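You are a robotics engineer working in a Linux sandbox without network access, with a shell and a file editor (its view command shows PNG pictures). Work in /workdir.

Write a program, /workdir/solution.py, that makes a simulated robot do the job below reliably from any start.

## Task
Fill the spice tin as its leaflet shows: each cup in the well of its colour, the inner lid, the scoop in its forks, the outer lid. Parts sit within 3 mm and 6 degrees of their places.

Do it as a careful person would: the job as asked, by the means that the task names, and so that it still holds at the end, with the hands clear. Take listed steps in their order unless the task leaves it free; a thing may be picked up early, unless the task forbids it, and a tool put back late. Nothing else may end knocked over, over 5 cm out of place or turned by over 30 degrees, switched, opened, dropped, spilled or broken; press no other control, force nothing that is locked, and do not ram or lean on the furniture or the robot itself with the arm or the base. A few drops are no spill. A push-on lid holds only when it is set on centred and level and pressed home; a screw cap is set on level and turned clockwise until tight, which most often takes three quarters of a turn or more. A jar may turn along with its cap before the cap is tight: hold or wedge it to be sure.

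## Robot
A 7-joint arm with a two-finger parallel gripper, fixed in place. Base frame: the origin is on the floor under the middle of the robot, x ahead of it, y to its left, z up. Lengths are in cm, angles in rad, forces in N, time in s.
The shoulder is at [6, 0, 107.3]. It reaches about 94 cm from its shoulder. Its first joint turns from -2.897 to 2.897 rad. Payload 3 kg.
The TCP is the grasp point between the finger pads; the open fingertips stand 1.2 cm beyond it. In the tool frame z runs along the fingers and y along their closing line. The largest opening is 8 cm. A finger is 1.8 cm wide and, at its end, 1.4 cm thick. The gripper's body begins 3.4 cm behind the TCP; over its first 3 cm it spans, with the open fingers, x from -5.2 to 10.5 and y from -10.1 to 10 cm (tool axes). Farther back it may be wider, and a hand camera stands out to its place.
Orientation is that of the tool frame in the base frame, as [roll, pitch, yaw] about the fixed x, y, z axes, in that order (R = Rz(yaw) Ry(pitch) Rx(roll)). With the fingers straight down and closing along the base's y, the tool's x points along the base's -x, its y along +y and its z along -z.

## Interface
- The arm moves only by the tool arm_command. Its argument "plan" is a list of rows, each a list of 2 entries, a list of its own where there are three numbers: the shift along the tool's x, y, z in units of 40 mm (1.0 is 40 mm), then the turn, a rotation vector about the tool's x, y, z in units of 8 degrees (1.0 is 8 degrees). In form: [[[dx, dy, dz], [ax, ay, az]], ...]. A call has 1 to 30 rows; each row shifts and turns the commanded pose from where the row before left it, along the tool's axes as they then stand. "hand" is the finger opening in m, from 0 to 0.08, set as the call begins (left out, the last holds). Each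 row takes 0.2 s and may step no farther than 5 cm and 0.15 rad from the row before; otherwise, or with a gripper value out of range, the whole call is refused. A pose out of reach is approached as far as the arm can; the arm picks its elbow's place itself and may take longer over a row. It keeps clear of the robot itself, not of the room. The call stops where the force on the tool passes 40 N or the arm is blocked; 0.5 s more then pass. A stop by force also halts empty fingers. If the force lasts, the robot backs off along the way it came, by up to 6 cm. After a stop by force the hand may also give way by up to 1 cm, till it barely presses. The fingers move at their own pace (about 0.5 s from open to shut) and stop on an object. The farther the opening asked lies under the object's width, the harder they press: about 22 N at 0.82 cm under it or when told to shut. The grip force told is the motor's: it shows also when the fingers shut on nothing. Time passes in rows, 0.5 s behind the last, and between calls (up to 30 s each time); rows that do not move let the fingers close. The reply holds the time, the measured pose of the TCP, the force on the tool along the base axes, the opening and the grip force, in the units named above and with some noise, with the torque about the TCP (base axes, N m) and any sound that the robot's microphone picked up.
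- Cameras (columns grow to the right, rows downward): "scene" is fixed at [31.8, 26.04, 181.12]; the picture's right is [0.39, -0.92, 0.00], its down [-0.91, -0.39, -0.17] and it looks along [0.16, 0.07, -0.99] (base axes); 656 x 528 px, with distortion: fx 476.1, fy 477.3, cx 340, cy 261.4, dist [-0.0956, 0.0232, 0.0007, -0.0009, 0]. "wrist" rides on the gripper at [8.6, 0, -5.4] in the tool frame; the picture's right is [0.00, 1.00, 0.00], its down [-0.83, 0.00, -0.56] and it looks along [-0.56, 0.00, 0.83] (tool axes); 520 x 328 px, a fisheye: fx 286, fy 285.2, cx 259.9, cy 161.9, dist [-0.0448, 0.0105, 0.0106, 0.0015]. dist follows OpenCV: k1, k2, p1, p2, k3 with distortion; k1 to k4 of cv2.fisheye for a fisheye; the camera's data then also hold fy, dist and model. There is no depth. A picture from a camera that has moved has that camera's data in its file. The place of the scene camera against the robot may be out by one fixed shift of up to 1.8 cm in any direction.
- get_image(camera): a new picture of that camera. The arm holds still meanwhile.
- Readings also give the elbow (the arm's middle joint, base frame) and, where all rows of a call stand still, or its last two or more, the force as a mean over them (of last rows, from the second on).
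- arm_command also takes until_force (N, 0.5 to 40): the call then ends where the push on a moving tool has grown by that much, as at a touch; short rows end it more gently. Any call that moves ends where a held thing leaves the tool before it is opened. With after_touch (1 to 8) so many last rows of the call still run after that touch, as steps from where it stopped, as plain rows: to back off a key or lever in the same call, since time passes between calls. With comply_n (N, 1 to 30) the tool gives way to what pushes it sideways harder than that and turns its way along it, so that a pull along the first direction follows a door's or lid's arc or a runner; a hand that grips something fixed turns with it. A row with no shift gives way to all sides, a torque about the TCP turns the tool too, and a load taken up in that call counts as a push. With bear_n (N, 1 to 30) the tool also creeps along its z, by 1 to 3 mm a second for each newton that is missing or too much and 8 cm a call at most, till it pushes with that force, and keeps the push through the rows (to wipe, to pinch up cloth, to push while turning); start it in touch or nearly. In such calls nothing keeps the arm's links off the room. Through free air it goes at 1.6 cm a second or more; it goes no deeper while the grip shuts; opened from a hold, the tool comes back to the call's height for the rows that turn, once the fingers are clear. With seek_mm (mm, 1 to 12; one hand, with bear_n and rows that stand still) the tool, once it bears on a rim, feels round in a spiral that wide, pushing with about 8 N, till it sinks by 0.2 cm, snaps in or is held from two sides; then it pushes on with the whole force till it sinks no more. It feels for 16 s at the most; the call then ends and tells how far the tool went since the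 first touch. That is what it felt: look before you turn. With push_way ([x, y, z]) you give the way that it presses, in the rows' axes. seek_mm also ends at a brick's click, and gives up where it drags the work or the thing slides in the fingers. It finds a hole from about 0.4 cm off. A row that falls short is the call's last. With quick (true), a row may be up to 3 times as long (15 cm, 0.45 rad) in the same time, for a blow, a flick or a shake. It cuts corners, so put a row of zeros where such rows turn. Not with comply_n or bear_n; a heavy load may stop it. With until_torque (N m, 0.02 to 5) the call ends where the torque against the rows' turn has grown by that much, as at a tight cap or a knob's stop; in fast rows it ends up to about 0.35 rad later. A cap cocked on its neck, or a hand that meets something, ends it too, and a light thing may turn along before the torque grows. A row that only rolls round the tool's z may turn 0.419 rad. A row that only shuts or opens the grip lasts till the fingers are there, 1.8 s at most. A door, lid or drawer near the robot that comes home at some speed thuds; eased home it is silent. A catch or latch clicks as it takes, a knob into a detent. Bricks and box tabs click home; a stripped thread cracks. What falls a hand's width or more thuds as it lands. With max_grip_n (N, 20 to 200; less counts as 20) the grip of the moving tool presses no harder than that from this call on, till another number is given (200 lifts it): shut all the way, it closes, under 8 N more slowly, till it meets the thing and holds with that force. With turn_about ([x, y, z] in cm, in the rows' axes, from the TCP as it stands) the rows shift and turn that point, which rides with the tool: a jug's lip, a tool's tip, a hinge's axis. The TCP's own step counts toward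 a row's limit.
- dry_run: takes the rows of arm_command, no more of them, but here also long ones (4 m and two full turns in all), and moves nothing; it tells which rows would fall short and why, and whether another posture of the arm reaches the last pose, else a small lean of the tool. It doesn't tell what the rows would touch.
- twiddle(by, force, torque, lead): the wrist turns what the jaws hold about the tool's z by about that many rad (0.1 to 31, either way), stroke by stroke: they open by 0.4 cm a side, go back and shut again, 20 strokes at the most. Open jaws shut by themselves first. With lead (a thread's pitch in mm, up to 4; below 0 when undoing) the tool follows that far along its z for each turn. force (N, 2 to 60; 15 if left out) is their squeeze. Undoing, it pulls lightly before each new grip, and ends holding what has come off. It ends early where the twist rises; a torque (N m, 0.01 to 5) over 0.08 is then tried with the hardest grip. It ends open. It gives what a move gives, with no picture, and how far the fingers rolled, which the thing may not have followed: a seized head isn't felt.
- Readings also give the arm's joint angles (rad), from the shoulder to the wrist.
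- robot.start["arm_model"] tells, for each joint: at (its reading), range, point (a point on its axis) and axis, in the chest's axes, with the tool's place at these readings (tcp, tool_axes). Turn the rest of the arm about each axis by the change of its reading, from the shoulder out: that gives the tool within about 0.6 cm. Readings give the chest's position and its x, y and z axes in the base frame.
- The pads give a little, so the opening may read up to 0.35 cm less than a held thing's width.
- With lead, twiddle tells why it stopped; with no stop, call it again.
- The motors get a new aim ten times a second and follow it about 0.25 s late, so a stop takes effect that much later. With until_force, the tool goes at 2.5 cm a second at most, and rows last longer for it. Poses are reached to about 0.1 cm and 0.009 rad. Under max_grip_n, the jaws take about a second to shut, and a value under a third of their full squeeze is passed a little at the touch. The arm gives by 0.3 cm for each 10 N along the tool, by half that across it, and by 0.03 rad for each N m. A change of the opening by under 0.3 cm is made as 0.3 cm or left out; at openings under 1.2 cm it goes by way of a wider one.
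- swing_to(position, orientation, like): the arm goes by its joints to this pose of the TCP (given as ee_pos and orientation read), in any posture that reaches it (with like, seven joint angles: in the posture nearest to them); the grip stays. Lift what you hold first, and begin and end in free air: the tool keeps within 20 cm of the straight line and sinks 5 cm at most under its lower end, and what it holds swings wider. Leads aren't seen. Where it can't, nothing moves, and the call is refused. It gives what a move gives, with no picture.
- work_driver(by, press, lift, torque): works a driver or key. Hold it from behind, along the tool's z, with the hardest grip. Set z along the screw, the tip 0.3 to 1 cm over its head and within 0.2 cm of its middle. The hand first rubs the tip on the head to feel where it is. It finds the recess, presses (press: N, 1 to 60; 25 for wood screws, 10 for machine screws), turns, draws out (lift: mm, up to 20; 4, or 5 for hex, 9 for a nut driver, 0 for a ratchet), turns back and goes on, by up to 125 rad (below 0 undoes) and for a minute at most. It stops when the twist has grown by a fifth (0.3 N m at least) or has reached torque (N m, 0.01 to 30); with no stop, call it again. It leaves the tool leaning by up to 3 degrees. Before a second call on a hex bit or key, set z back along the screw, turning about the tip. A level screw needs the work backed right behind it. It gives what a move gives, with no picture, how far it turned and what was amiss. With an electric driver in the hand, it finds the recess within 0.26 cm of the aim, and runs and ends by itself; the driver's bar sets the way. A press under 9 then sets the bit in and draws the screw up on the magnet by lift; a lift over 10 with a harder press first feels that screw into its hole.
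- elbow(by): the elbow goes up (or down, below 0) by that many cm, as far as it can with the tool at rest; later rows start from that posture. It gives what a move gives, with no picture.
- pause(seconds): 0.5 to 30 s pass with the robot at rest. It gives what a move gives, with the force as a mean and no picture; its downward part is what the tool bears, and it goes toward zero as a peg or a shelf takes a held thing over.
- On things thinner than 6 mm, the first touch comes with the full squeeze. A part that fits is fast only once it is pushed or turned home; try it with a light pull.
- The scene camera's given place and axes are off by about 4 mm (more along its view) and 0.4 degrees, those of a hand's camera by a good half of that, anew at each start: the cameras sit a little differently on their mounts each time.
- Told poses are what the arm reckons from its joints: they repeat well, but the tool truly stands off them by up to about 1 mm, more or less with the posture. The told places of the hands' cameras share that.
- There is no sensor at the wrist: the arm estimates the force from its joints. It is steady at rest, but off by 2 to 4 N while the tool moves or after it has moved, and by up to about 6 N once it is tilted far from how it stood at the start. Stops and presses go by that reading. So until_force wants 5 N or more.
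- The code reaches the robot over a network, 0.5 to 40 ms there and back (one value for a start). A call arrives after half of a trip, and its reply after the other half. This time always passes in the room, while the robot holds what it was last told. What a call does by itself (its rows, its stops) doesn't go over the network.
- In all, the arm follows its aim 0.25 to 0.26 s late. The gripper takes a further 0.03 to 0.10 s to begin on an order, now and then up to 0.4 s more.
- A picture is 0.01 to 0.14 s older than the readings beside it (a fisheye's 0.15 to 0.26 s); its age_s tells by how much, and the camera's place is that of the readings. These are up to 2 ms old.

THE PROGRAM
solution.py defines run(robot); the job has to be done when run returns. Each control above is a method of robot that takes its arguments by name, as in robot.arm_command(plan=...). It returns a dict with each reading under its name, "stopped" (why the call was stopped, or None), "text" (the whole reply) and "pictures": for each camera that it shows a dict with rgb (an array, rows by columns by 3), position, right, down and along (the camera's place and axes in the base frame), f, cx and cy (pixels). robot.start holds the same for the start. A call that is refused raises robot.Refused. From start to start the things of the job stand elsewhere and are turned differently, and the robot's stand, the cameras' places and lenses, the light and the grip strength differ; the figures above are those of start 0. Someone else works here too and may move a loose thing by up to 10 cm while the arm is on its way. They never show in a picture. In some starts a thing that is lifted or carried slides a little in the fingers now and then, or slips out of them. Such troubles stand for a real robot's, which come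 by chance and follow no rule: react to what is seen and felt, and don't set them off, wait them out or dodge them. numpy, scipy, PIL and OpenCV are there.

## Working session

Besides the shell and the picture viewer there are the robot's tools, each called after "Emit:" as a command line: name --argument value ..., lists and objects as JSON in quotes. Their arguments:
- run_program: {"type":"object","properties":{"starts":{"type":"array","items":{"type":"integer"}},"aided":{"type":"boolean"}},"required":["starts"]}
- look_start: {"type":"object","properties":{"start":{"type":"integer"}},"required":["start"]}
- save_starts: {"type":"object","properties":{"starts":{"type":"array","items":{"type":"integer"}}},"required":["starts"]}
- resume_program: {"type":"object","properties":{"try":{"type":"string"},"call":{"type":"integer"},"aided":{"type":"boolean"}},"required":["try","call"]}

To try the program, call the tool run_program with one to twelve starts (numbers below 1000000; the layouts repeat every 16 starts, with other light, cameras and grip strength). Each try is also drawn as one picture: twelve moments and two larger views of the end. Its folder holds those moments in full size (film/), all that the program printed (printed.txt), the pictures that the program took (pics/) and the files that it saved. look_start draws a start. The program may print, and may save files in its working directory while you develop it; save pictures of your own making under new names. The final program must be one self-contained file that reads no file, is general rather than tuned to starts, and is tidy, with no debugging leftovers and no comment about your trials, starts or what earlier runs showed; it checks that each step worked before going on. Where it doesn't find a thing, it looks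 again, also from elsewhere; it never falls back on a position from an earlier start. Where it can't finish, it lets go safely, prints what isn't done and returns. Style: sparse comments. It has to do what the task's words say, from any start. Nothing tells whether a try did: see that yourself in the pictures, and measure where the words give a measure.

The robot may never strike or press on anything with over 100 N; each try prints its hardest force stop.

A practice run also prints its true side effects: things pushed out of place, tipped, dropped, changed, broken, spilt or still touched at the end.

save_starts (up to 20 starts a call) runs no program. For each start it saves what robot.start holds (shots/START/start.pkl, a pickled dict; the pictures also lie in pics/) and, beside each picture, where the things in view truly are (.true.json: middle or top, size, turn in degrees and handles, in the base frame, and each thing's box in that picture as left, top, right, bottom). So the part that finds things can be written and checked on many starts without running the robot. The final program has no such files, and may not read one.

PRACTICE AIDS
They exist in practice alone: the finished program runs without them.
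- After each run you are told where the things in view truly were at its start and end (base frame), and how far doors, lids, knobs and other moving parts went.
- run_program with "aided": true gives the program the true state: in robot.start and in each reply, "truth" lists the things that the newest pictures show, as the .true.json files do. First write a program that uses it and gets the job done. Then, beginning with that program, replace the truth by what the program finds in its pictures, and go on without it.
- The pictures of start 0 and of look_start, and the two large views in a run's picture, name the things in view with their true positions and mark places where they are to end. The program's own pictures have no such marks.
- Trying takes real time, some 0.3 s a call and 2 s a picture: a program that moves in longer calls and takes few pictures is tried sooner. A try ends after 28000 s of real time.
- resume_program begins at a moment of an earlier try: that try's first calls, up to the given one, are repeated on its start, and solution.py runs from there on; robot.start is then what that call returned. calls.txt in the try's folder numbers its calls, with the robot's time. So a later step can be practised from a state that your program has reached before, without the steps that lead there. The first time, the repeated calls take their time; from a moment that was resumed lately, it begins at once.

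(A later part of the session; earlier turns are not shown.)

```bash
cd /workdir/dev && cat p0*.py p1*.py p2*.py p3*.py
```

```text
"""Fills the spice tin: middle cup, six ring cups, inner lid, scoop, outer lid.

Lengths are in cm and angles in rad; a pose is a 4 x 4 matrix. Parts are found in the hand
camera's pictures by fitting the edges of their known shapes.
"""
from collections import namedtuple
from contextlib import suppress
from functools import lru_cache
from itertools import product

import cv2
import numpy as np
from scipy.spatial.transform import Rotation

DEG = np.pi / 180
X, Y, Z = np.eye(3)


class Trouble(Exception):
    """A step that did not work out and may be tried again."""


class Lost(Exception):
    """The job can't be finished."""


# ---------------------------------------------------------------- geometry

def shift(x=0.0, y=0.0, z=0.0):
    pose = np.eye(4)
    pose[:3, 3] = x, y, z
    return pose


def turn(vector):
    pose = np.eye(4)
    pose[:3, :3] = cv2.Rodrigues(np.array(vector, float))[0]
    return pose


def moved(pose, step):
    return pose @ shift(*step[:3]) @ turn(step[3:])


def step_to(start, end):
    step = inverse(start) @ end
    return np.array([*step[:3, 3], *Rotation.from_matrix(step[:3, :3]).as_rotvec()])


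def between(start, end, share):
    return moved(start, share * step_to(start, end))


def inverse(pose):
    return np.linalg.inv(pose)


def apply(pose, points):
    return np.asarray(points) @ pose[:3, :3].T + pose[:3, 3]


def unit(vectors):
    return vectors / (np.linalg.norm(vectors, axis=-1, keepdims=True) + 1e-12)


def wrap(angle, middle=0.0):
    return (angle - middle + np.pi) % (2 * np.pi) - np.pi + middle


def yaw_of(pose):
    return np.arctan2(pose[..., 1, 0] - pose[..., 0, 1], pose[..., 0, 0] + pose[..., 1, 1])


def tilt_of(pose):
    return np.arccos(np.clip(pose[..., 2, 2], -1, 1))


def levelled(pose):
    return shift(*pose[:3, 3]) @ turn(yaw_of(pose) * Z)


def squared(pose):
    """The same axis with y level; one that is nearly upright or level is made so."""
    tilt = tilt_of(pose)
    square = np.round(tilt / (90 * DEG)) * 90 * DEG
    heading = np.arctan2(pose[1, 2], pose[0, 2])
    return shift(*pose[:3, 3]) @ turn(heading * Z) @ turn((square if abs(tilt - square) < 5 * DEG else tilt) * Y)


def apart(a, b):
    return np.linalg.norm(a[:2, 3] - b[:2, 3])


# ---------------------------------------------------------------- shapes

COUNTER, BOARD = 74.0, 74.8
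CUPS = {"turmeric cup": (172, 110, 20), "chilli cup": (160, 52, 36), "cardamom cup": (92, 95, 41),
        "salt cup": (220, 205, 170), "cumin cup": (87, 54, 30), "mustard seed cup": (58, 49, 40),
        "rose petal cup": (150, 67, 73)}
WOOD, BLACK = (180, 128, 70), (40, 35, 28)
WELLS = dict(zip(CUPS, [shift(z=0.4)] + [turn(i * 60 * DEG * Z) @ shift(5.785, 0, 0.4) for i in range(6)]))
CUP_RADIUS, CUP_HEIGHT = 2.28, 3.6
FORKS_X, FORKS_Y = (0.0, -2.6), -4.7

# A cylinder or tube that stands on its pose; one with no height is glass and hides nothing.
Drum = namedtuple("Drum", "pose radius height bore", defaults=[-1.0])

# edges: rows of point, direction, the side that it shows from (zero for any) and bulge
#   (the outline of a rounded part lies that far beside the point)
# patches: points with their colour
# radii, rise: the circles that the part is spotted by, and their height over its origin
# level: the height of the origin at rest
# spread: how far a first guess of the pose may be off
# turns: how many ways round to try
# flip: the move that turns over a part which looks much the same upside down
# bar: the score that a fit has to pass
Shape = namedtuple("Shape", "edges drums patches radii rise level spread turns flip bar", defaults=[None, 0.47])


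def ring(radius, z, x=0.0, y=0.0, bulge=0.0):
    angles = np.linspace(0, 2 * np.pi, int(14 + 9 * radius), endpoint=False)
    return np.array([[x + radius * cos, y + radius * sin, z, -sin, cos, 0, 0, 0, 0, bulge]
                     for cos, sin in zip(np.cos(angles), np.sin(angles))])


def line(start, end, side=(0, 0, 0), bulge=0.0):
    way = np.subtract(end, start)
    count = int(np.linalg.norm(way) / 0.25) + 1
    return np.array([[*(start + way * (i + 0.5) / count), *unit(way), *side, bulge] for i in range(count)])


def block(middle, size, rounding=0.0):
    """The upper and lower edges of a box; of rounded ones only those that make its outline."""
    half, edges = np.array(size) / 2 - rounding, []
    for side, up in product((X, Y, -X, -Y), (Z, -Z)):
        centre, along = middle + (side + up) * half, np.cross(Z, side) * half
        shows = side if up[2] < 0 else -side * (rounding > 0)
        edges.append(line(centre - along, centre + along, shows, rounding))
    return np.vstack(edges)


def dab(radius, z, x=0.0, y=0.0):
    return np.array([[x + radius * np.cos(a), y + radius * np.sin(a), z] for a in np.arange(12) * 30 * DEG])


def streak(start, end):
    return np.linspace(start, end, 12)


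def placed(pose, drums):
    return [drum._replace(pose=pose @ drum.pose) for drum in drums]


def edges_at(pose, edges):
    points, ways, sides, bulges = np.hsplit(edges, [3, 6, 9])
    return apply(pose, points), ways @ pose[:3, :3].T, sides @ pose[:3, :3].T, bulges


def cup(colour):
    """The origin is the middle of the rim."""
    edges = [ring(CUP_RADIUS, 0), ring(2.04, 0), ring(CUP_RADIUS, -3.28), ring(2.04, -CUP_HEIGHT),
             line([0, 0, -3.2], [0, 0, -0.4], bulge=2.27)[::2], line([0, 0, -3.2], [0, 0, -0.4], bulge=-2.27)[::2]]
    drums = [Drum(shift(z=-3.55), 2.04, 0.4), Drum(shift(z=-3.23), CUP_RADIUS, 2.7),
             Drum(shift(z=-0.6), CUP_RADIUS, 0.6, 2.04)]
    return Shape(np.vstack(edges), drums, [(dab(0.8, -0.5), colour)],
                 radii=(2.1,), rise=-0.1, level=BOARD + CUP_HEIGHT, spread=(1, 1, 0.5, 0.2, 0.2, 1e-3), turns=1,
                 flip=shift(z=-CUP_HEIGHT) @ turn(np.pi * Y))


def inner_lid(forks=FORKS_X):
    edges, drums, patches = [ring(8.73, 0.79), ring(0.99, 2.38)], [Drum(shift(), 8.73, 0.79), Drum(shift(), 0.99, 2.38)], []
    for x in forks:
        edges.append(block([x, FORKS_Y, 0.93], [0.59, 2.18, 0.24]))
        patches.append((streak([x, FORKS_Y - 0.5, 1.05], [x, FORKS_Y + 0.5, 1.05]), WOOD))
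        for y in (FORKS_Y - 0.89, FORKS_Y + 0.89):
            corners = product((x - 0.295, x + 0.295), (y - 0.2, y + 0.2))
            edges += [block([x, y, 1.335], [0.59, 0.4, 0.57]), *(line([*xy, 1.05], [*xy, 1.62]) for xy in corners)]
            drums.append(Drum(shift(x, y), 0.3, 1.62))
    return Shape(np.vstack(edges), drums, patches,
                 radii=(8.73,), rise=0.8, level=BOARD, spread=(1, 1, 0.5, 0.05, 0.05, 0.2), turns=45, bar=0.39)


def outer_lid():
    edges = [ring(9.16, 3.79), ring(9.14, 0.0), ring(6.54, 3.59), ring(1.37, 5.75), ring(1.32, 4.36)]
    drums = [Drum(shift(), 9.16, 3.6, 8.9), Drum(shift(z=3.3), 9.16, 0.4, 6.54), Drum(shift(z=3.6), 6.54, 0),
             Drum(shift(z=4.36), 1.35, 1.39)]
    return Shape(np.vstack(edges), drums, [(dab(0.9, 5.75), BLACK)],
                 radii=(6.54, 9.16), rise=3.7, level=BOARD, spread=(1, 1, 0.5, 0.05, 0.05, 1e-3), turns=1)


def scoop():
    """The origin lies on the handle's axis, in the middle of the bowl."""
    handle = block([-3.14, 0, 0], [5.08, 1.2, 1.05], rounding=0.2)
    edges = [handle[handle[:, 0] < -1.3], ring(1.22, 0.52), ring(0.98, 0.55)]
    drums = [Drum(shift(z=-0.55), 1.1, 1.1), Drum(shift(-5.5) @ turn(90 * DEG * Y), 0.45, 4.4)]
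    return Shape(np.vstack(edges), drums, [(streak([-4.9, 0, 0.55], [-1.7, 0, 0.55]), WOOD)],
                 radii=(1.0, 1.22), rise=0.55, level=BOARD + 1.1, spread=(1, 1, 0.5, 0.05, 0.05, 0.2), turns=36)


SHAPES = {**{name: cup(colour) for name, colour in CUPS.items()},
          "inner lid": inner_lid(), "scoop": scoop(), "outer lid": outer_lid()}


def tin(seated):
    """The tin with the parts that are in it, given as poses in its own axes."""
    edges, drums, patches = [ring(8.77, 4.78), ring(8.475, 4.76)], [Drum(shift(), 8.77, 4.8, 8.475)], []
    if "inner lid" in seated:
        edges, seated = [ring(9.0, 3.4, bulge=0.2)], {name: seated[name] for name in seated if name not in CUPS}
    else:
        for name, well in WELLS.items():
            drums.append(Drum(well, 2.57, 1.0, 2.36))
            if name not in seated:
                edges += [ring(2.073, 0.41, *well[:2, 3]), ring(2.363, 1.37, *well[:2, 3])]
                patches.append((dab(1.0, 0.41, *well[:2, 3]), 0.7 * np.array(CUPS[name]) + 5))
    for name, pose in seated.items():
        part = inner_lid(forks=()) if name == "inner lid" and "scoop" in seated else SHAPES[name]
        edges.append(np.hstack(edges_at(pose, part.edges)))
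        drums += placed(pose, part.drums)
        patches += [(apply(pose, points), colour) for points, colour in part.patches]
    return Shape(np.vstack(edges), drums, patches,
                 radii=(8.65,), rise=4.9, level=COUNTER, spread=(1, 1, 0.2, 0.004, 0.004, 0.2), turns=48, bar=0.42)


# ---------------------------------------------------------------- camera

Fit = namedtuple("Fit", "pose score")


def finger_drums(gap):
    parts = [(0.5, 0.8, -1.0, 0.88, 2.3), (-0.5, 0.8, -1.0, 0.88, 2.3), (0, 1.8, -3.4, 1.7, 2.7), (0, 3.2, -4.4, 2.1, 2.5)]
    return [Drum(shift(x, side * (gap / 2 + out), z), radius, height)
            for side in (-1, 1) for x, out, z, radius, height in parts]


def hidden(points, eye, drums, skin=0.07):
    """Which points the drums hide from the eye; a point in a drum's skin is not hidden by that alone."""
    inward = inverse(np.array([drum.pose for drum in drums]))
    radius, height, bore = np.array([drum[1:] for drum in drums]).T[..., None]
    start = inward[:, :3, :3] @ points.T + inward[:, :3, 3:]
    way = inward[:, :3, :3] @ (eye - points).T + 1e-9
    square = (way[:, :2] ** 2).sum(1)
    nearest = -(start[:, :2] * way[:, :2]).sum(1) / square
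    outer, inner = (np.sqrt(np.maximum(nearest ** 2 - ((start[:, :2] ** 2).sum(1) - size ** 2) / square, 0))
                    for size in (radius - skin, np.maximum(bore + skin, 0)))
    foot, top = -start[:, 2] / way[:, 2], (np.maximum(height - skin, 0) - start[:, 2]) / way[:, 2]
    enters = np.maximum(np.minimum(foot, top).clip(0, 1), nearest - outer)
    leaves = np.minimum(np.maximum(foot, top).clip(0, 1), nearest + outer)
    return ((enters < leaves) & ((enters < nearest - inner) | (leaves > nearest + inner))).any(0)


class View:
    """One picture of the hand camera. mount is the camera's error of place and turn; blockers hide parts of it."""

    def __init__(self, picture, mount, blockers):
        self.image = cv2.GaussianBlur(np.asarray(picture["rgb"], np.float32), (0, 0), 0.7)
        axes = np.column_stack([picture["right"], picture["down"], picture["along"]])
        self.told = shift(*picture["position"]) @ turn(Rotation.from_matrix(axes).as_rotvec())
        self.focal = np.array([picture["f"], picture["fy"]])
        self.middle = np.array([picture["cx"], picture["cy"]])
        self.lens = [*picture["dist"][::-1], 1.0]
        self.blockers = blockers
        self.remount(mount)

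    def remount(self, mount):
        self.mount = mount
        self.pose = moved(self.told, mount)
        self.eye = self.pose[:3, 3]

    def project(self, points):
        local = (points - self.eye) @ self.pose[:3, :3]
        off = np.hypot(local[..., 0], local[..., 1]) + 1e-9
        angle = np.arctan2(off, local[..., 2])
        scale = angle * np.polyval(self.lens, angle ** 2) / off
        return local[..., :2] * scale[..., None] * self.focal + self.middle

    def colours(self, pixels):
        return cv2.remap(self.image, pixels.astype(np.float32), None, cv2.INTER_LINEAR, borderMode=cv2.BORDER_REPLICATE)

    def sees(self, points, drums=()):
        pixels = self.project(points)
        seen = ((pixels > 3) & (pixels < np.array(self.image.shape[1::-1]) - 4)).all(-1)
        seen[seen] = ~hidden(points[seen], self.eye, [*self.blockers, *drums])
        return seen

    def outline(self, shape, pose):
        """The visible edge points of a shape, with their directions."""
        points, ways, sides, bulges = edges_at(pose, shape.edges)
        points = points + bulges * unit(np.cross(ways, self.eye - points))
        seen = self.sees(points, placed(pose, shape.drums)) & ((sides * (self.eye - points)).sum(1) >= 0)
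        return points[seen], ways[seen]

    def match(self, points, ways, reach):
        """Seeks an edge across each point: its offset in pixels, its clearness, and the pixels per cm of shift."""
        near = self.project(points[:, None] + 0.01 * np.vstack([[0, 0, 0], np.eye(3)]))
        pixels, rates = near[:, 0], (near[:, 1:] - near[:, :1]) / 0.01
        along = unit(np.einsum("ni,nij->nj", ways, rates))
        across = along[:, ::-1] * [-1, 1]
        steps = np.arange(-reach - 1, reach + 1.01, 0.25)
        cut = pixels[:, None] + across[:, None] * steps[:, None]
        before, behind = self.colours(cut - along[:, None]), self.colours(cut + along[:, None])
        profile = (before + behind) / 2
        slope = np.linalg.norm(profile[:, 4:] - profile[:, :-4], axis=2)
        askew = np.linalg.norm(behind - before, axis=2)[:, 3:-3] / 2
        left, middle, right = slope[:, :-2], slope[:, 1:-1], slope[:, 2:]
        clear = (middle >= left) * (middle > right) * middle ** 2 / (middle ** 2 + 4 * askew ** 2 + 9)
        offsets = steps[3:-3] + 0.125 * np.clip((right - left) / (np.abs(2 * middle - left - right) + 1e-6), -1, 1)
        best = np.arange(len(points)), (clear * np.sqrt(middle) * np.exp(-0.5 * (offsets / reach) ** 2)).argmax(1)
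        return offsets[best], clear[best], np.einsum("nij,nj->ni", rates, across)


def fit(shape, guess, views, spread, start=None, reaches=(6, 4, 3, 2, 1.5), calibrate=False):
    """Fits the pose to the pictures' edges; spread tells how far it may be off the guess, in its own axes."""
    stiffness = 1 / np.array([*spread, *[0.3] * 3, *[0.008] * 3]) ** 2
    free = 12 if calibrate else 6
    pose, score = guess if start is None else start, 0.0
    for reach in reaches:
        found = []
        for view in views:
            points, ways = view.outline(shape, pose)
            if len(points):
                offsets, clear, rates = view.match(points, ways, reach)
                slopes = [sign * part @ frame[:3, :3] for sign, frame in [(1, pose), (-1, view.pose)]
                          for part in (rates, np.cross(points - frame[:3, 3], rates))]
                found.append(np.column_stack([offsets, clear, *slopes]))
        if sum(map(len, found)) < 0.12 * len(shape.edges):
            return Fit(guess, 0.0)
        found = np.vstack(found)
        offsets, clear, slopes = found[:, 0], found[:, 1], found[:, 2:2 + free]
        pull = (stiffness * [*step_to(guess, pose), *views[0].mount])[:free]
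        step = np.zeros(free)
        for _ in range(8):
            weights = clear / (1 + ((offsets - slopes @ step) / (0.3 * reach)) ** 2)
            step = np.linalg.solve(slopes.T * weights @ slopes + np.diag(stiffness[:free]),
                                   slopes.T @ (weights * offsets) - pull)
        pose = moved(pose, step[:6])
        for view in views if calibrate else []:
            view.remount(view.mount + step[6:])
        score = np.mean(clear * np.exp(-0.5 * ((offsets - slopes @ step) / 0.7) ** 2))
    return Fit(pose, score)


def best_of(fits):
    return max(fits, key=lambda found: found.score)


def polish(shape, guess, views, spread, scatter):
    """The best of many fits from scattered starts; one alone may catch on the wrong edges."""
    chance = np.random.default_rng(0)
    best = fit(shape, guess, views, spread)
    for size, count in [(1.0, 20), (0.5, 10), (0.25, 6)]:
        starts = [moved(best.pose, size * chance.normal(size=6) * scatter) for _ in range(count)]
        best = best_of([best] + [fit(shape, guess, views, spread, start, (5, 3, 2, 2, 1.5)) for start in starts])
    return best


# ---------------------------------------------------------------- finding

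TOPPLED = 45 * DEG


def edge_field(image):
    """At each pixel the way across the edge there, with its angle doubled; the length tells how clear it is."""
    dx, dy = (cv2.Sobel(image, -1, *order, scale=0.125) for order in [(1, 0), (0, 1)])
    weight = 1 / ((dx * dx + dy * dy).sum(2) + 6)
    return (dx * dx - dy * dy).sum(2) * weight, (2 * dx * dy).sum(2) * weight


@lru_cache(32)
def circles(view, radii, height):
    """Middles of level circles of these radii at this height, each with the share of it that shows as an edge."""
    cell, extent = min(0.09 + 0.03 * radii[0], 0.25), 10 + 1.1 * (view.eye[2] - height)
    span = np.arange(-extent, extent, cell)
    grid = np.dstack([*np.meshgrid(view.eye[0] + span, view.eye[1] + span), np.full([len(span)] * 2, height)])
    seen = cv2.erode(view.sees(grid).astype(np.float32), None)
    fields = [field * seen for field in edge_field(view.colours(view.project(grid)))]
    reach = int(max(radii) / cell) + 3
    y, x = np.mgrid[-reach:reach + 1, -reach:reach + 1]
    band = sum(np.exp(-0.5 * (np.hypot(x, y) - radius / cell) ** 2) for radius in radii)
    band /= band.sum()
    double = 2 * np.arctan2(y, x)
    total, shown = (sum(cv2.filter2D(image, -1, kernel, borderType=cv2.BORDER_CONSTANT) for image, kernel in pairs)
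                    for pairs in [zip(fields, (band * np.cos(double), band * np.sin(double))), [(seen, band)]])
    share = total / np.maximum(shown, 0.8)
    peaks = (share == cv2.dilate(share, np.ones((15, 15)))) & (share > 0.3)
    return list(zip(share[peaks], grid[peaks]))


def standing_circles(view, radius, height):
    """Poses of circles that stand on edge and face the camera, with their middles at this height; the clearest first."""
    span = np.arange(-1.8, 1.8, 0.02) * (view.eye[2] - height)
    grid = np.dstack([*np.meshgrid(view.eye[0] + span, view.eye[1] + span), np.full([len(span)] * 2, height)])
    faces = [turn(heading * Z) @ turn(90 * DEG * Y) for heading in np.arange(24) * 15 * DEG]
    field = cv2.GaussianBlur(np.dstack(edge_field(view.image)), (0, 0), 1.0) @ [1, 1j]
    seen, shares = view.sees(grid), np.zeros([len(faces), *grid.shape[:2]], np.float32)
    for face, share in zip(faces, shares):
        where = seen & (unit(view.eye - grid) @ face[:3, 2] > 0.4)
        pixels = view.project(grid[where][:, None] + apply(face, dab(radius, 0)))
        along = (np.roll(pixels, 1, 1) - np.roll(pixels, -1, 1)) @ [1, 1j]
        columns, rows = np.moveaxis(pixels.round().astype(int).clip(0, np.array(field.shape[::-1]) - 1), -1, 0)
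        share[where] = -(field[rows, columns] * along.conj() / along).real.mean(1)
    best, which = shares.max(0), shares.argmax(0)
    peaks = (best == cv2.dilate(best, np.ones((7, 7)))) & (best > 0.3)
    return [shift(*grid[peaks][i]) @ faces[which[peaks][i]] for i in np.argsort(-best[peaks])]


def off_colour(shape, poses, views):
    """For each pose, how far the patches are from their colours; about 0.4 tells one spice from the next."""
    spots, wanted = (np.array(column) for column in zip(*shape.patches))
    points = np.array([apply(pose, spots) for pose in poses])
    misses = []
    for view in views:
        seen = np.array([view.sees(some, placed(pose, shape.drums)) for some, pose in zip(points, poses)])
        colours = view.colours(view.project(points).reshape(len(poses), -1, 2)).reshape(points.shape)
        red, green, blue = np.moveaxis(np.log((colours + 8) / (wanted[:, None] + 8)), -1, 0)
        miss = np.linalg.norm([red - green, blue - green, 0.1 * (red + green + blue)], axis=0)
        misses.append(np.ma.array(miss, mask=~seen | (seen.mean(2, keepdims=True) < 0.45)))
    return np.ma.median(np.ma.median(np.ma.concatenate(misses, 2), 2), 1).filled(np.inf)


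def facing(views, point):
    """The two views that look most steeply down on the point."""
    seeing = [view for view in views if view.sees(point[None])[0]]
    return sorted(seeing, key=lambda view: -unit(view.eye - point)[2])[:2]


def spot(shape, views, levels):
    """Likely poses of a part in the pictures, with its origin at one of these heights; the likeliest first."""
    marks = [mark for view, level in product(views, levels) for mark in circles(view, shape.radii, level + shape.rise)]
    tried, ranked = [], []
    for _, point in sorted(marks, key=lambda mark: -mark[0])[:120]:
        near = facing(views, point)
        if not near or any(np.linalg.norm(point - other) < 0.7 for other in tried):
            continue
        tried.append(point)
        origin = shift(*point - shape.rise * Z)
        guesses = [origin @ turn(2 * np.pi * i / shape.turns * Z) for i in range(shape.turns)]
        misses = off_colour(shape, guesses, near[:1])
        fits = [fit(shape, guesses[i], near, shape.spread) for i in np.argsort(misses)[:3] if misses[i] < 0.36]
        ranked += [(score - 0.7 * off_colour(shape, [pose], near)[0], pose) for pose, score in fits]
    return best_apart(ranked)


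def spot_fallen(shape, views, hints):
    """Likely poses of a cup that lies on its side or stands on its rim; the likeliest first."""
    guesses, ranked = list(hints), []
    for view, surface in product(views, (COUNTER, BOARD)):
        marks = sorted(circles(view, shape.radii, surface + CUP_HEIGHT), key=lambda mark: -mark[0])
        guesses += standing_circles(view, shape.radii[0], surface + CUP_RADIUS)[:12]
        guesses += [shift(*point) for _, point in marks[:8]]
    for guess in guesses:
        pose, score = best_of(fit(shape, start, views, shape.spread) for start in (guess, guess @ shape.flip))
        miss = off_colour(shape, [pose], views)[0]
        ranked.append((score - 0.7 * (miss if np.isfinite(miss) else 0.15), pose))
    return best_apart(ranked)


def best_apart(ranked):
    poses = []
    for merit, pose in sorted(ranked, key=lambda entry: -entry[0]):
        if merit > 0.2 and all(apart(pose, other) > 2 for other in poses):
            poses.append(pose)
    return poses


def confirm(shape, guess, views):
    """The part's exact pose, or None if the pictures don't bear the guess out."""
    scatter = np.array(shape.spread) * [0.1, 0.1, 0.3, 1, 1, 0.1]
    fits = [polish(shape, guess, views, shape.spread, scatter)]
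    if shape.flip is not None:
        fits.append(polish(shape, fits[0].pose @ shape.flip, views, shape.spread, scatter))
    pose, score = max(fits, key=lambda found: found.score + 0.015 * found.pose[2, 2])
    each = sorted(fit(shape, pose, [view], [1e-3] * 6, reaches=(1.5,)).score for view in views)
    miss = off_colour(shape, [pose], views)[0]
    coloured = miss < 0.3 or np.isinf(miss) and tilt_of(pose) > TOPPLED
    return pose if score > shape.bar and min(each[-2:]) > 0.77 * shape.bar and coloured else None
```

```bash
cd /workdir/dev && cat p4*.py p5*.py dbg_rec.py redo.py slip.py slip_lids.py slip_cups.py; cat check.py drops.py hv.py ed.py
```

```text
# ---------------------------------------------------------------- arm

SHOULDER = np.array([6.0, 0.0, 107.3])
WRIST_BACK, WRIST_SIDE = 20.7, 8.8
STRETCH = (23.5, 71.6)
TWIST = (-124 * DEG, 222 * DEG)
FINGERS_DOWN = turn(np.pi * Y)
CAMERA_PLACE, CAMERA_PITCH = np.array([8.6, 0.0, -5.4]), 34 * DEG


def tool_pose(point, heading, lean=0.0):
    """The camera looks toward heading; a positive lean points the fingers that way too."""
    return shift(*point) @ turn(heading * Z) @ turn(-lean * Y) @ FINGERS_DOWN


def bearing(point):
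    return np.arctan2(point[..., 1] - SHOULDER[1], point[..., 0] - SHOULDER[0])


def twist_of(tool):
    """The hand's heading against the way from the shoulder to it."""
    return wrap(yaw_of(tool @ FINGERS_DOWN) - bearing(tool[..., :3, 3]), np.mean(TWIST))


def stretch_of(tool):
    """How far the wrist is from the shoulder."""
    x, y, z = np.einsum("...ij,...i->j...", tool[..., :3, :3], SHOULDER - tool[..., :3, 3])
    return np.hypot(np.hypot(x, y) - WRIST_SIDE, z + WRIST_BACK)


def reachable(tool, spare=0.0):
    stretch, twist = stretch_of(tool), twist_of(tool)
    return (STRETCH[0] <= stretch) & (stretch <= STRETCH[1] - spare) & (TWIST[0] <= twist) & (twist <= TWIST[1])


def in_range(poses):
    return [pose for pose in poses if np.linalg.norm(pose[:3, 3] - SHOULDER) < 98]


def view_pose(target, twist, pitch, distance):
    """A reachable pose whose camera aims at target, as near as may be to this pitch from the vertical."""
    heading = bearing(target) + twist
    for angle in sorted(np.arange(0, 62, 2) * DEG, key=lambda a: abs(a - pitch)):
        eye = target - distance * apply(turn(heading * Z), [np.sin(angle), 0, -np.cos(angle)])
        tool = tool_pose(eye, heading, angle - CAMERA_PITCH) @ shift(*-CAMERA_PLACE)
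        if reachable(tool, spare=1):
            return tool
    raise Trouble("a place is out of sight")


def arc(start, end):
    """The way from start to end round the shoulder, with the wrist turning within its range."""
    def split(tool):
        x, y = tool[:2, 3] - SHOULDER[:2]
        way, twist = bearing(tool[:3, 3]), twist_of(tool)
        slant = step_to(turn((way + twist) * Z), tool @ FINGERS_DOWN)[3:]
        return np.array([np.hypot(x, y), way, tool[2, 3], twist, *slant])

    first, last = split(start), split(end)
    limit = max(stretch_of(start), stretch_of(end), STRETCH[1] - 2)

    def at(share):
        radius, way, height, twist, *slant = first + share * (last - first)
        spoke, hand = shift(*SHOULDER[:2], height) @ turn(way * Z), turn(twist * Z) @ turn(slant) @ FINGERS_DOWN
        too_far = max(stretch_of(spoke @ shift(radius) @ hand) - limit, 0)
        return spoke @ shift(radius - too_far) @ hand
    return at


def row(start, end):
    step = step_to(start, end)
    return [(step[:3] / 4).tolist(), (step[3:] / (8 * DEG)).tolist()]


class Arm:
    """Keeps track of the measured pose and of the commanded one (aim), from which the rows count."""

    def __init__(self, robot):
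        self.robot = robot
        self.note(robot.start)
        self.aim = self.pose

    def note(self, reply):
        self.pose = shift(*reply["ee_pos"]) @ turn(Rotation.from_euler("xyz", reply["orientation"]).as_rotvec())
        self.gap = reply["finger_gap"]
        self.joints = reply["joint angles"]
        self.stopped = reply["stopped"]

    def miss(self, tool):
        return np.linalg.norm(self.pose[:3, 3] - tool[:3, 3])

    def follow(self, path, **options):
        """Runs through the poses; false if the robot stopped on the way."""
        for first in range(0, len(path), 30):
            part = path[first:first + 30]
            try:
                self.note(self.robot.arm_command(plan=[row(a, b) for a, b in zip([self.aim] + part, part)], **options))
            except self.robot.Refused as refusal:
                raise Trouble(f"a move was refused ({refusal})") from refusal
            if self.stopped:
                self.aim = self.pose
                return False
            self.aim = part[-1]
        astray = self.miss(self.aim) > 0.4 or np.linalg.norm(step_to(self.aim, self.pose)[3:]) > 1.5 * DEG
        self.aim = self.pose if astray else between(self.aim, self.pose, 0.3)
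        return True

    def move(self, tool, pace=3.5):
        """A smooth move through free air."""
        way = arc(self.aim, tool)
        probe = [way(share) for share in np.linspace(0, 1, 11)]
        steps = [step_to(a, b) for a, b in zip(probe, probe[1:])]
        length = 10 * max(max(np.linalg.norm(step[:3]) / pace, np.linalg.norm(step[3:]) / 0.14) for step in steps)
        count = int(1.5 * length) + 1
        path = [way(3 * s * s - 2 * s ** 3) for s in np.arange(1, count + 1) / count]
        if not self.follow(path + [tool] * 3):
            raise Trouble(f"a move was stopped ({self.stopped})")
        if self.miss(tool) > 0.6:
            raise Trouble("a move fell short")

    def settle(self, tool):
        """Moves there and works off the joints' stiction."""
        for _ in range(3):
            self.move(tool)
            if apart(self.pose, tool) < 0.06:
                break

    def feel(self, tool, force, stride=0.4):
        """A straight, slow move that ends at a touch; true if there was one."""
        count = int(np.linalg.norm(tool[:3, 3] - self.aim[:3, 3]) / stride) + 1
        return not self.follow([between(self.aim, tool, (i + 1) / count) for i in range(count)], until_force=force)

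    def unwind(self):
        """The elbow creeps round from move to move; this brings it back before a joint reaches its end."""
        if abs(self.joints[2]) < 1.0:
            return
        way = bearing(self.pose[:3, 3])
        tool = tool_pose(SHOULDER + apply(turn(way * Z), [40, 0, -3]), way)
        with suppress(Trouble):
            self.move(tool)
        with suppress(self.robot.Refused):
            angles = Rotation.from_matrix(tool[:3, :3]).as_euler("xyz")
            self.note(self.robot.swing_to(position=tool[:3, 3].tolist(), orientation=angles.tolist(),
                                          like=[float(way), 0, 0, 2.2, 0, 0.9, 0]))
            self.aim = self.pose

    def at_height(self, z):
        return shift(z=z - self.aim[2, 3]) @ self.aim

    def fingers(self, gap):
        self.follow([self.aim] * 3, hand=float(np.clip(gap, 0, 8)) / 100)


# ---------------------------------------------------------------- grasps

# width, opening, release: finger gaps when holding, taking and letting go
# bites: where on the part the pads' middles may close, the best first
# pitch: how far the hand may lean against the part at the tin, in degrees
# spins: how many ways round the hand may stand to the part
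# play: how far the part may sit off its planned pose in the fingers
# foot: how far the part reaches below its origin
# depth: how far it sinks into its place
# proud: how high over its place it may stand to be let go
# slack: how far beside its place it may be seen to count as in it
# wrong_way: the cost of setting the part down turned otherwise than its place
Grip = namedtuple("Grip", "width opening release bites pitch spins play foot depth proud slack wrong_way")
CUP_GRIP = Grip(4.55, 6.0, 5.0, [(x, 0, z) for z in (-1.4, -1.0, -0.6, -2.0, -2.6) for x in (0, -0.33, 0.33)], 16, 24,
                play=(0.3, 0.04, 0.5, 0.005, 0.15, 1e-3), foot=CUP_HEIGHT, depth=1.0, proud=0.45, slack=0.3, wrong_way=0)
GRIPS = {**dict.fromkeys(CUPS, CUP_GRIP),
         "inner lid": Grip(2.0, 3.6, 3.0, [(0, 0, 1.65), (0, 0, 1.85)], 44, 24, play=(0.1, 0.1, 0.3, 0.03, 0.03, 0.02),
                           foot=0, depth=0.6, proud=0.3, slack=0.4, wrong_way=12),
         "scoop": Grip(1.1, 2.6, 2.0, [(-3.49, 0, 0.4)], 0, 2, play=(0.02, 0.04, 0.3, 0.01, 0.12, 0.01),
                       foot=0.55, depth=0.7, proud=0.35, slack=0.2, wrong_way=np.inf),
         "outer lid": Grip(2.75, 4.4, 3.8, [(0, 0, 4.7), (0, 0, 4.95)], 44, 24, play=(0.15, 0.04, 0.3, 0.005, 0.05, 1e-3),
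                           foot=0, depth=1.5, proud=0.7, slack=0.4, wrong_way=0)}
PAD_MIDDLE, FINGERTIP = 0.6, 1.2
MOST_LEAN, TIP = 46 * DEG, 64 * DEG


def hand_lines(gap):
    """Short lines of three points through the fingers and under the hand's body, and which are the body's."""
    fingers = [[[x, side * (gap / 2 + share * max(1.4, 1.05 + 0.52 * up)), FINGERTIP - up] for share in (0, 0.5, 1)]
               for x, side, up in product((-0.9, 0.9), (-1, 1), (0, 0.7, 1.2, 2, 2.8))]
    body = [[[x, y + step, -3.4] for step in (-2.5, 0, 2.5)] for x, y in product(np.linspace(-5.2, 10.5, 6), (-7.5, 0, 7.5))]
    return np.array(fingers + body), np.array([[False]] * len(fingers) + [[True]] * len(body))


def awkwardness(all_tools, gap, drums):
    """The cost of each tool pose: infinite if out of reach or in collision."""
    costs, lean = np.full(all_tools.shape[:-2], np.inf), np.pi - tilt_of(all_tools)
    chosen = (lean < MOST_LEAN) & reachable(all_tools) & reachable(shift(z=8) @ all_tools)
    tools, (lines, body) = all_tools[chosen], hand_lines(gap)
    wanted, needed = np.where(body, 1.5, 0.5), np.where(body, 0.5, -0.1)
    points = lines @ np.swapaxes(tools[:, None, :3, :3], 2, 3) + tools[:, None, None, :3, 3]
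    lowest = points[..., 2][:, body[:, 0]].min((1, 2))
    possible = lowest > BOARD + 0.7
    cost = ((twist_of(tools) / (110 * DEG)) ** 2 + lean[chosen] * (1 + lean[chosen]) + 0.25 * np.maximum(82 - lowest, 0)
            + 0.3 * np.maximum(stretch_of(tools) - STRETCH[1] + 4, 0))
    for drum in drums:
        if (np.linalg.norm(tools[:, :3, 3] - drum.pose[:3, 3], axis=1) < drum.radius + 18).any():
            x, y, z = np.moveaxis(apply(inverse(drum.pose), points), -1, 0)
            out = np.hypot(x, y)
            within = np.where(body, -1, drum.bore) - out.max(2, keepdims=True)
            beyond = np.where(body, out, out.min(2, keepdims=True)) - drum.radius
            room = np.maximum(np.maximum(within, beyond), np.maximum(z - drum.height, -z - 1))
            cost += 3 * np.maximum(1 - room / wanted, 0).max((1, 2)) ** 2
            possible &= (room > needed).all((1, 2))
    costs[chosen] = np.where(possible, cost, np.inf)
    return costs


def spins(grip):
    return np.array([turn(2 * np.pi * i / grip.spins * Z) for i in range(grip.spins)])


def plan_grasp(name, pose, targets, drums, most_pitch, whim):
    """A grasp with which the part can also be left on one of the targets, or None; whim varies the choice.

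    It is given as the part's pose, turned to suit the hand if the part is round, and the tool's pose.
    """
    grip = GRIPS[name]
    options = list(product(grip.bites, np.arange(-most_pitch, most_pitch + 1, 4) * DEG))
    grasps = np.array([shift(*bite) @ turn(pitch * Y) @ FINGERS_DOWN @ shift(z=-PAD_MIDDLE) for bite, pitch in options])
    hub = shift(*grip.bites[0][:2])
    ways = hub @ spins(grip) @ inverse(hub)
    grasps = ways @ grasps[:, None]
    cost = awkwardness(pose @ grasps, grip.opening, drums + placed(pose, SHAPES[name].drums))
    cost += np.array([[np.abs(np.subtract(bite, grip.bites[0])).sum()] for bite, _ in options])
    useful = np.isfinite(cost).any(1)
    leave = np.min([awkwardness(target @ grasps[useful], grip.release, drums) for target in targets], axis=0)
    cost[useful] += 1.2 * np.minimum(leave, leave.min(1, keepdims=True) + grip.wrong_way)
    cost += whim * np.random.default_rng().random(cost.shape)
    option, spin = np.unravel_index(cost.argmin(), cost.shape)
    if np.isinf(cost[option, spin]):
        return None
    return pose @ ways[spin] if grip.wrong_way == 0 else pose, pose @ grasps[option, spin]


def plan_seat(name, hold, targets, drums):
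    """The pose on one of the targets in which the held part can best be set down."""
    grip = GRIPS[name]
    seats = np.array(targets)[:, None] @ spins(grip)
    cost = awkwardness(seats @ inverse(hold), grip.release, drums)
    cost[:, 1:] += grip.wrong_way
    if np.isinf(cost.min()):
        raise Trouble(f"there is no room to set the {name} down")
    return seats[np.unravel_index(cost.argmin(), cost.shape)]


def underside(name, pose):
    tilt = tilt_of(pose)
    return pose[2, 3] - GRIPS[name].foot * max(np.cos(tilt), 0) - max(SHAPES[name].radii) * np.sin(tilt)


def tipped(name, spot, tilt):
    """The poses of a cup that touches down on the spot with this tilt, facing every way."""
    pose = turn(tilt * Y) @ shift(z=CUP_HEIGHT / 2)
    return list(spot @ spins(CUP_GRIP) @ shift(z=-underside(name, pose)) @ pose)


# ---------------------------------------------------------------- development recorder
import pickle as _pickle, time as _time
np.set_printoptions(precision=2, suppress=True, linewidth=220)
_ALIAS = {"tin": "round spice tin", "scoop": "wooden spice scoop"}


class _Rec:
    def __init__(self, robot):
        self._r = robot
        self.start = robot.start
        self.Refused = robot.Refused
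        self.log = [("start", {}, robot.start)]
        self.truth = {t["name"]: t for t in robot.start.get("truth", [])}
        self.pics = 0
        self.notes = []

    def __getattr__(self, name):
        f = getattr(self._r, name)
        def call(**kw):
            r = f(**kw)
            self.log.append((name, kw, r))
            if name == "swing_to": _say("swing", np.array(self.log[-2][2].get("joint angles", 0)), np.array(r["joint angles"]), r["stopped"], np.array(r["ee_pos"]) - kw["position"])
            self.pics += name == "get_image"
            for t in r.get("truth", []):
                self.truth[t["name"]] = t
            snd = [l for l in r.get("text", "").splitlines() if any(w in l for w in ("sound", "heard", "click", "thud", "stopped")) and "as much as was asked" not in l]
            if snd: _say("SOUND", snd)
            return r
        return call

    def save(self):
        _pickle.dump(self.log, open("log.pkl", "wb"))
        _pickle.dump([(n, k, {a: b for a, b in r.items() if a != "pictures"}) for n, k, r in self.log], open("lite.pkl", "wb"))
        _pickle.dump(self.notes, open("notes.pkl", "wb"))


_R = None
_out = []
def _say(*a):
    _out.append(f"[{len(_R.log) - 1} p{_R.pics}] " + " ".join(str(x) for x in a))
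def _err(name, pose):
    t = _R.truth.get(_ALIAS.get(name, name))
    if t is None or "size" not in t: return f"at {pose[:3, 3]} tilt {tilt_of(pose) / DEG:.1f}"
    c = apply(pose, [0, 0, -1.8] if name in CUPS else [-2.21, 0, 0] if name == "scoop" else [0, 0, t["size"][2] / 2])
    yaw = "" if name in CUPS or name == "outer lid" else f" dyaw {wrap(yaw_of(pose) - t['yaw'] * DEG) / DEG:.1f}"
    return f"true {t['centre']} err {c - t['centre']} tilt {tilt_of(pose) / DEG:.1f}/{t['tilt']}{yaw}"
def _wrap(owner, name, report):
    f = owner[name] if isinstance(owner, dict) else getattr(owner, name)
    def g(*a, **k):
        try:
            r = f(*a, **k)
        except Trouble as e:
            _say("TROUBLE in", name, e)
            raise
        report(r, *a, **k)
        return r
    owner.__setitem__(name, g) if isinstance(owner, dict) else setattr(owner, name, g)
_last = {}
_wrap(globals(), "polish", lambda r, *a, **k: _last.update(before=_last.get("polish", 0), polish=r.score))
_wrap(globals(), "fit", lambda r, *a, **k: _last.update(fit=r.score))
def _hold(j):
    h = inverse(j.load.hold)
    return f"tool in part {h[:3, 3]} rot {step_to(FINGERS_DOWN, h)[3:] / DEG}"
_wrap(globals(), "in_range", lambda r, p: _last.setdefault("firsts", []).append(r[0] if r else None))
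def _survey(r, j):
    _say("survey", {n[:4]: len(p) for n, p in j.places.items() if n in j.guessed},
         "wrong:", [n for n, p in j.places.items() if p and _ALIAS.get(n, n) in _R.truth and np.linalg.norm(p[0][:2, 3] - _R.truth[_ALIAS.get(n, n)]["centre"][:2]) > 3.5])
_wrap(Job, "survey", _survey)
_wrap(Job, "calibrate", lambda r, j: _say("mount", j.mount[:3], j.mount[3:] / DEG, _err("tin", j.places["tin"][0]), f"score {_last['polish']:.2f}"))
_wrap(Job, "inspect", lambda r, j, n, g: _R.notes.append(("inspect", _R.pics, n, g if r is None else r, j.mount)) or _say("inspect", n, "NONE" if r is None else _err(n, r), f"score {_last['before']:.2f}/{_last['polish']:.2f}" if n in CUPS else f"score {_last['polish']:.2f}"))
_wrap(Job, "inspect_fallen", lambda r, j, n, g: _R.notes.append(("inspect", _R.pics, n, g if r is None else r, j.mount)) or _say("fallen", n, "NONE" if r is None else _err(n, r), f"score {_last['before']:.2f}/{_last['polish']:.2f}" if n in CUPS else f"score {_last['polish']:.2f}"))
_wrap(globals(), "plan_grasp", lambda r, n, *a: _say("  no grasp") if r is None else _say("  grasp", n, (inverse(r[0]) @ r[1])[:3, 3], f"lean {180 - tilt_of(r[1]) / DEG:.0f} twist {twist_of(r[1]) / DEG:.0f} stretch {stretch_of(r[1]):.1f}"))
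_wrap(Job, "take", lambda r, j, n, *a, **k: None)
def _inhand(r, j):
    _R.notes.append(("hand", _R.pics, j.load.name, j.arm.pose @ j.load.hold, j.mount))
    _say("  hand", _hold(j), f"score {_last['polish']:.2f} gap {j.arm.gap:.2f}", _err(j.load.name, j.arm.pose @ j.load.hold))
_wrap(Job, "look_in_hand", _inhand)
def _tin(r, j, v):
    _R.notes.append(("tin", _R.pics, dict(j.seated), j.places["tin"][0], j.mount))
    _say("  tin", _err("tin", j.places["tin"][0]) if r else "NONE", f"score {_last['fit']:.2f}")
_wrap(Job, "refit_tin", _tin)
_wrap(Job, "lower", lambda r, j, s: _say("  lower", f"height {r:.2f} twist {twist_of(j.arm.pose) / DEG:.0f} stretch {stretch_of(j.arm.pose):.1f} off", ((j.arm.pose @ j.load.hold)[:2, 3] - s[:2, 3]), "F", _R.log[-1][2].get("ft_force")))
_wrap(Job, "in_place", lambda r, j, n, p: apart(p, j.target(n)) < 3 and _say("  in place", r, step_to(j.target(n), p)[:3], step_to(j.target(n), p)[3:] / DEG))
_wrap(Job, "slide_scoop", lambda r, j, p: _say("  slid"))
_wrap(Job, "undisturbed", lambda r, j: _say("undisturbed", r, f"score {_last['before']:.2f}/{_last['polish']:.2f}"))
_wrap(Job, "check_neighbours", lambda r, j, *p: _say("neighbours", r))
_run = run


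def run(robot):
    global _R
    _R = _Rec(robot)
    try:
        _run(_R)
    finally:
        _R.save()
        open("debug.txt", "w").write("\n".join(_out) + "\n")
        print("cpu", round(_time.process_time(), 1), "pics", _R.pics, "calls", len(_R.log))


_SEAT0 = {k: SEATS[k].copy() for k in LAYERS}
def _work(self):
    self.arm.fingers(8)
    self.calibrate()
    SEATS["inner lid"] = _SEAT0["inner lid"] @ turn(6 * DEG * Z)
    self.put("inner lid"); self.put("scoop")
    SEATS["scoop"] = _SEAT0["scoop"] @ shift(0.5)
    del self.seated["scoop"]; self.places["scoop"] = [self.target("scoop")]
    self.put("scoop"); self.put("outer lid")
    SEATS.update(_SEAT0)
    if not self.undisturbed():
        self.reopen()
        for name in LAYERS:
            self.put(name)
        self.undisturbed()
Job.work = _work


_rng = None
_dropped = set()
_WHO = None
_carry = Job.carry
def _slipping(self, seat):
    global _rng
    _rng = _rng or np.random.default_rng(int(abs(self.robot.start["pictures"]["scene"]["position"][0]) * 1e4))
    name, hold, _ = self.load
    if name in _dropped or not self.in_tin(seat) or not _WHO(name):
        return _carry(self, seat)
    _dropped.add(name)
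    here = self.arm.aim @ hold
    d = min(_rng.uniform(0.5, _FAR(name)), apart(here, seat))
    _carry(self, shift(*d * unit(here[:2, 3] - seat[:2, 3])) @ seat)
    self.arm.fingers(min(GRIPS[name].width + 1.2, 8))
    self.places[name], self.load = [shift(*(self.arm.pose @ hold)[:2, 3], SHAPES[name].level)], None
    _say("======== dropped", name, f"{d:.1f} before its seat")
    raise Trouble("let fall")
Job.carry = _slipping
_WHO = lambda name: name not in CUPS
_FAR = lambda name: 14
def _work(self):
    self.arm.fingers(8)
    self.calibrate()
    for name in ["inner lid", "scoop", "outer lid"]:
        self.put(name)
Job.work = _work
_WHO = lambda name: name in CUPS and _rng.random() < 0.6
_FAR = lambda name: 8
def _work(self):
    self.arm.fingers(8)
    self.calibrate()
    middle, *ring_cups = CUPS
    for name in [middle, *ring_cups[::2], *ring_cups[1::2]]:
        self.put(name)
Job.work = _work
import pickle,sys,glob,numpy as np
W=["turmeric","chilli","cardamom","salt","cumin","mustard seed","rose petal"]
for f in sorted(sum([glob.glob(f'/workdir/runs/{a}*/lite.pkl') for a in sys.argv[1:]],[])):
    log=pickle.load(open(f,'rb')); truth={}; rel={}; maxF=0
    for n,kw,r in log:
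        now={t['name']:t for t in r.get('truth',[])}
        truth.update(now)
        if 'ft_force' in r: maxF=max(maxF,np.linalg.norm(r['ft_force']))
        tin=truth.get('round spice tin')
        for k,t in now.items():
            if tin and 'centre' in t and 'tilt' in t:
                a=np.radians(tin['yaw']); d=np.array(t['centre'])-tin['centre']
                rel[k]=(np.array([d[0]*np.cos(a)+d[1]*np.sin(a),-d[0]*np.sin(a)+d[1]*np.cos(a),t['centre'][2]]),t['tilt'],(t['yaw']-tin['yaw']+180)%360-180)
    out=[]
    for i,w in enumerate(W):
        p,tl,_=rel[w+' cup']; a=np.radians(60*(i-1)); want=np.array([5.785*np.cos(a),5.785*np.sin(a)])*(i>0)
        out.append((np.linalg.norm(p[:2]-want),abs(p[2]-76.2),tl))
    s=f"{f.split('/')[-2]:16s} cups worst xy {max(o[0] for o in out):.2f} z {max(o[1] for o in out):.1f} tilt {max(o[2] for o in out)}"
    for k,want in [('inner lid',(0,0,79.4)),('wooden spice scoop',(0,-4.7,79.8)),('outer lid',(0,0,80.5))]:
        if k in rel:
            p,tl,y=rel[k]; s+=f" | {k[:5]} {np.round(p-want,2)} t{tl}"+(f" y{y}" if k!='outer lid' else '')
    print(s,f"maxF {maxF:.0f}")
import pickle,sys,glob,numpy as np
np.set_printoptions(precision=1,suppress=True,linewidth=200)
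for f in sorted(sum([glob.glob(f'/workdir/runs/{a}*/lite.pkl') for a in sys.argv[1:]],[])):
    log=pickle.load(open(f,'rb')); truth={}; last=None; tclose=0
    for i,(n,kw,r) in enumerate(log):
        prev=dict(truth)
        for t in r.get('truth',[]): truth[t['name']]=t
        if kw.get('hand')==0.0: tclose=r['time_s']; pclose=np.array(r['ee_pos']); gf=r['finger_force']
        if 'left the tool' in (r.get('stopped') or ''):
            name=min((k for k in prev if 'centre' in prev[k] and 'board' not in k and 'tin' not in k),key=lambda k:np.linalg.norm(np.array(prev[k]['centre'])-np.array(last['ee_pos'])))
            later=[t for _,_,q in log[i:i+9] for t in q.get('truth',[]) if t['name']==name]
            e=later[-1] if later else None
            print(f.split('/')[-2],i,name[:8],f"gf {gf:.0f} dt {r['time_s']-tclose:.1f} row {r['stopped'].split(':')[0][15:]}/{len(kw['plan'])} tcp rel {np.array(r['ee_pos'])-pclose}", 'landed',None if e is None else (np.array(e['centre'][:2])-np.array(r['ee_pos'][:2]),e['centre'][2],e['tilt']))
        if 'ee_pos' in r: last=r
import sys
from lib import *
def runviews(run):
    log=pickle.load(open(f'/workdir/runs/{run}/log.pkl','rb'))
    out={}; last=log[0][2]; n=0
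    for i,(name,kw,r) in enumerate(log):
        if name=='get_image':
            n+=1
            if 'wrist' in r['pictures']: out[n]=dict(i=i,pic=r['pictures']['wrist'],arm=last,truth={t['name']:t for t in r.get('truth',[])})
        elif 'ee_pos' in r: last=r
    return out, pickle.load(open(f'/workdir/runs/{run}/notes.pkl','rb'))
if __name__=='__main__':
    pics,notes=runviews(sys.argv[1])
    want=[int(a) for a in sys.argv[2:]]
    ims=[]
    for kind,p,name,pose,mount in notes:
        if p in want:
            v=mkview(pics[p],mount)
            ims.append(draw(v,SHAPES[name],pose,scale=3,pad=60))
    mont(ims,'/tmp/m.png') if False else None
    H=max(i.shape[0] for i in ims)
    ims=[np.pad(i,((0,H-i.shape[0]),(0,4),(0,0))) for i in ims]
    rows=[np.hstack(ims[k:k+3]) for k in range(0,len(ims),3)]
    W=max(r.shape[1] for r in rows)
    cv2.imwrite('/tmp/m.png',np.vstack([np.pad(r,((0,4),(0,W-r.shape[1]),(0,0))) for r in rows]))
def sub(f,a,b):
    f='/workdir/dev/'+f
    s=open(f).read(); assert s.count(a)==1,(f,a,s.count(a)); open(f,'w').write(s.replace(a,b))
def cut(f,a,b,new):
    f='/workdir/dev/'+f
    s=open(f).read(); i=s.index(a); j=s.index(b,i+1) if b else len(s); open(f,'w').write(s[:i]+new+s[j:])
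```

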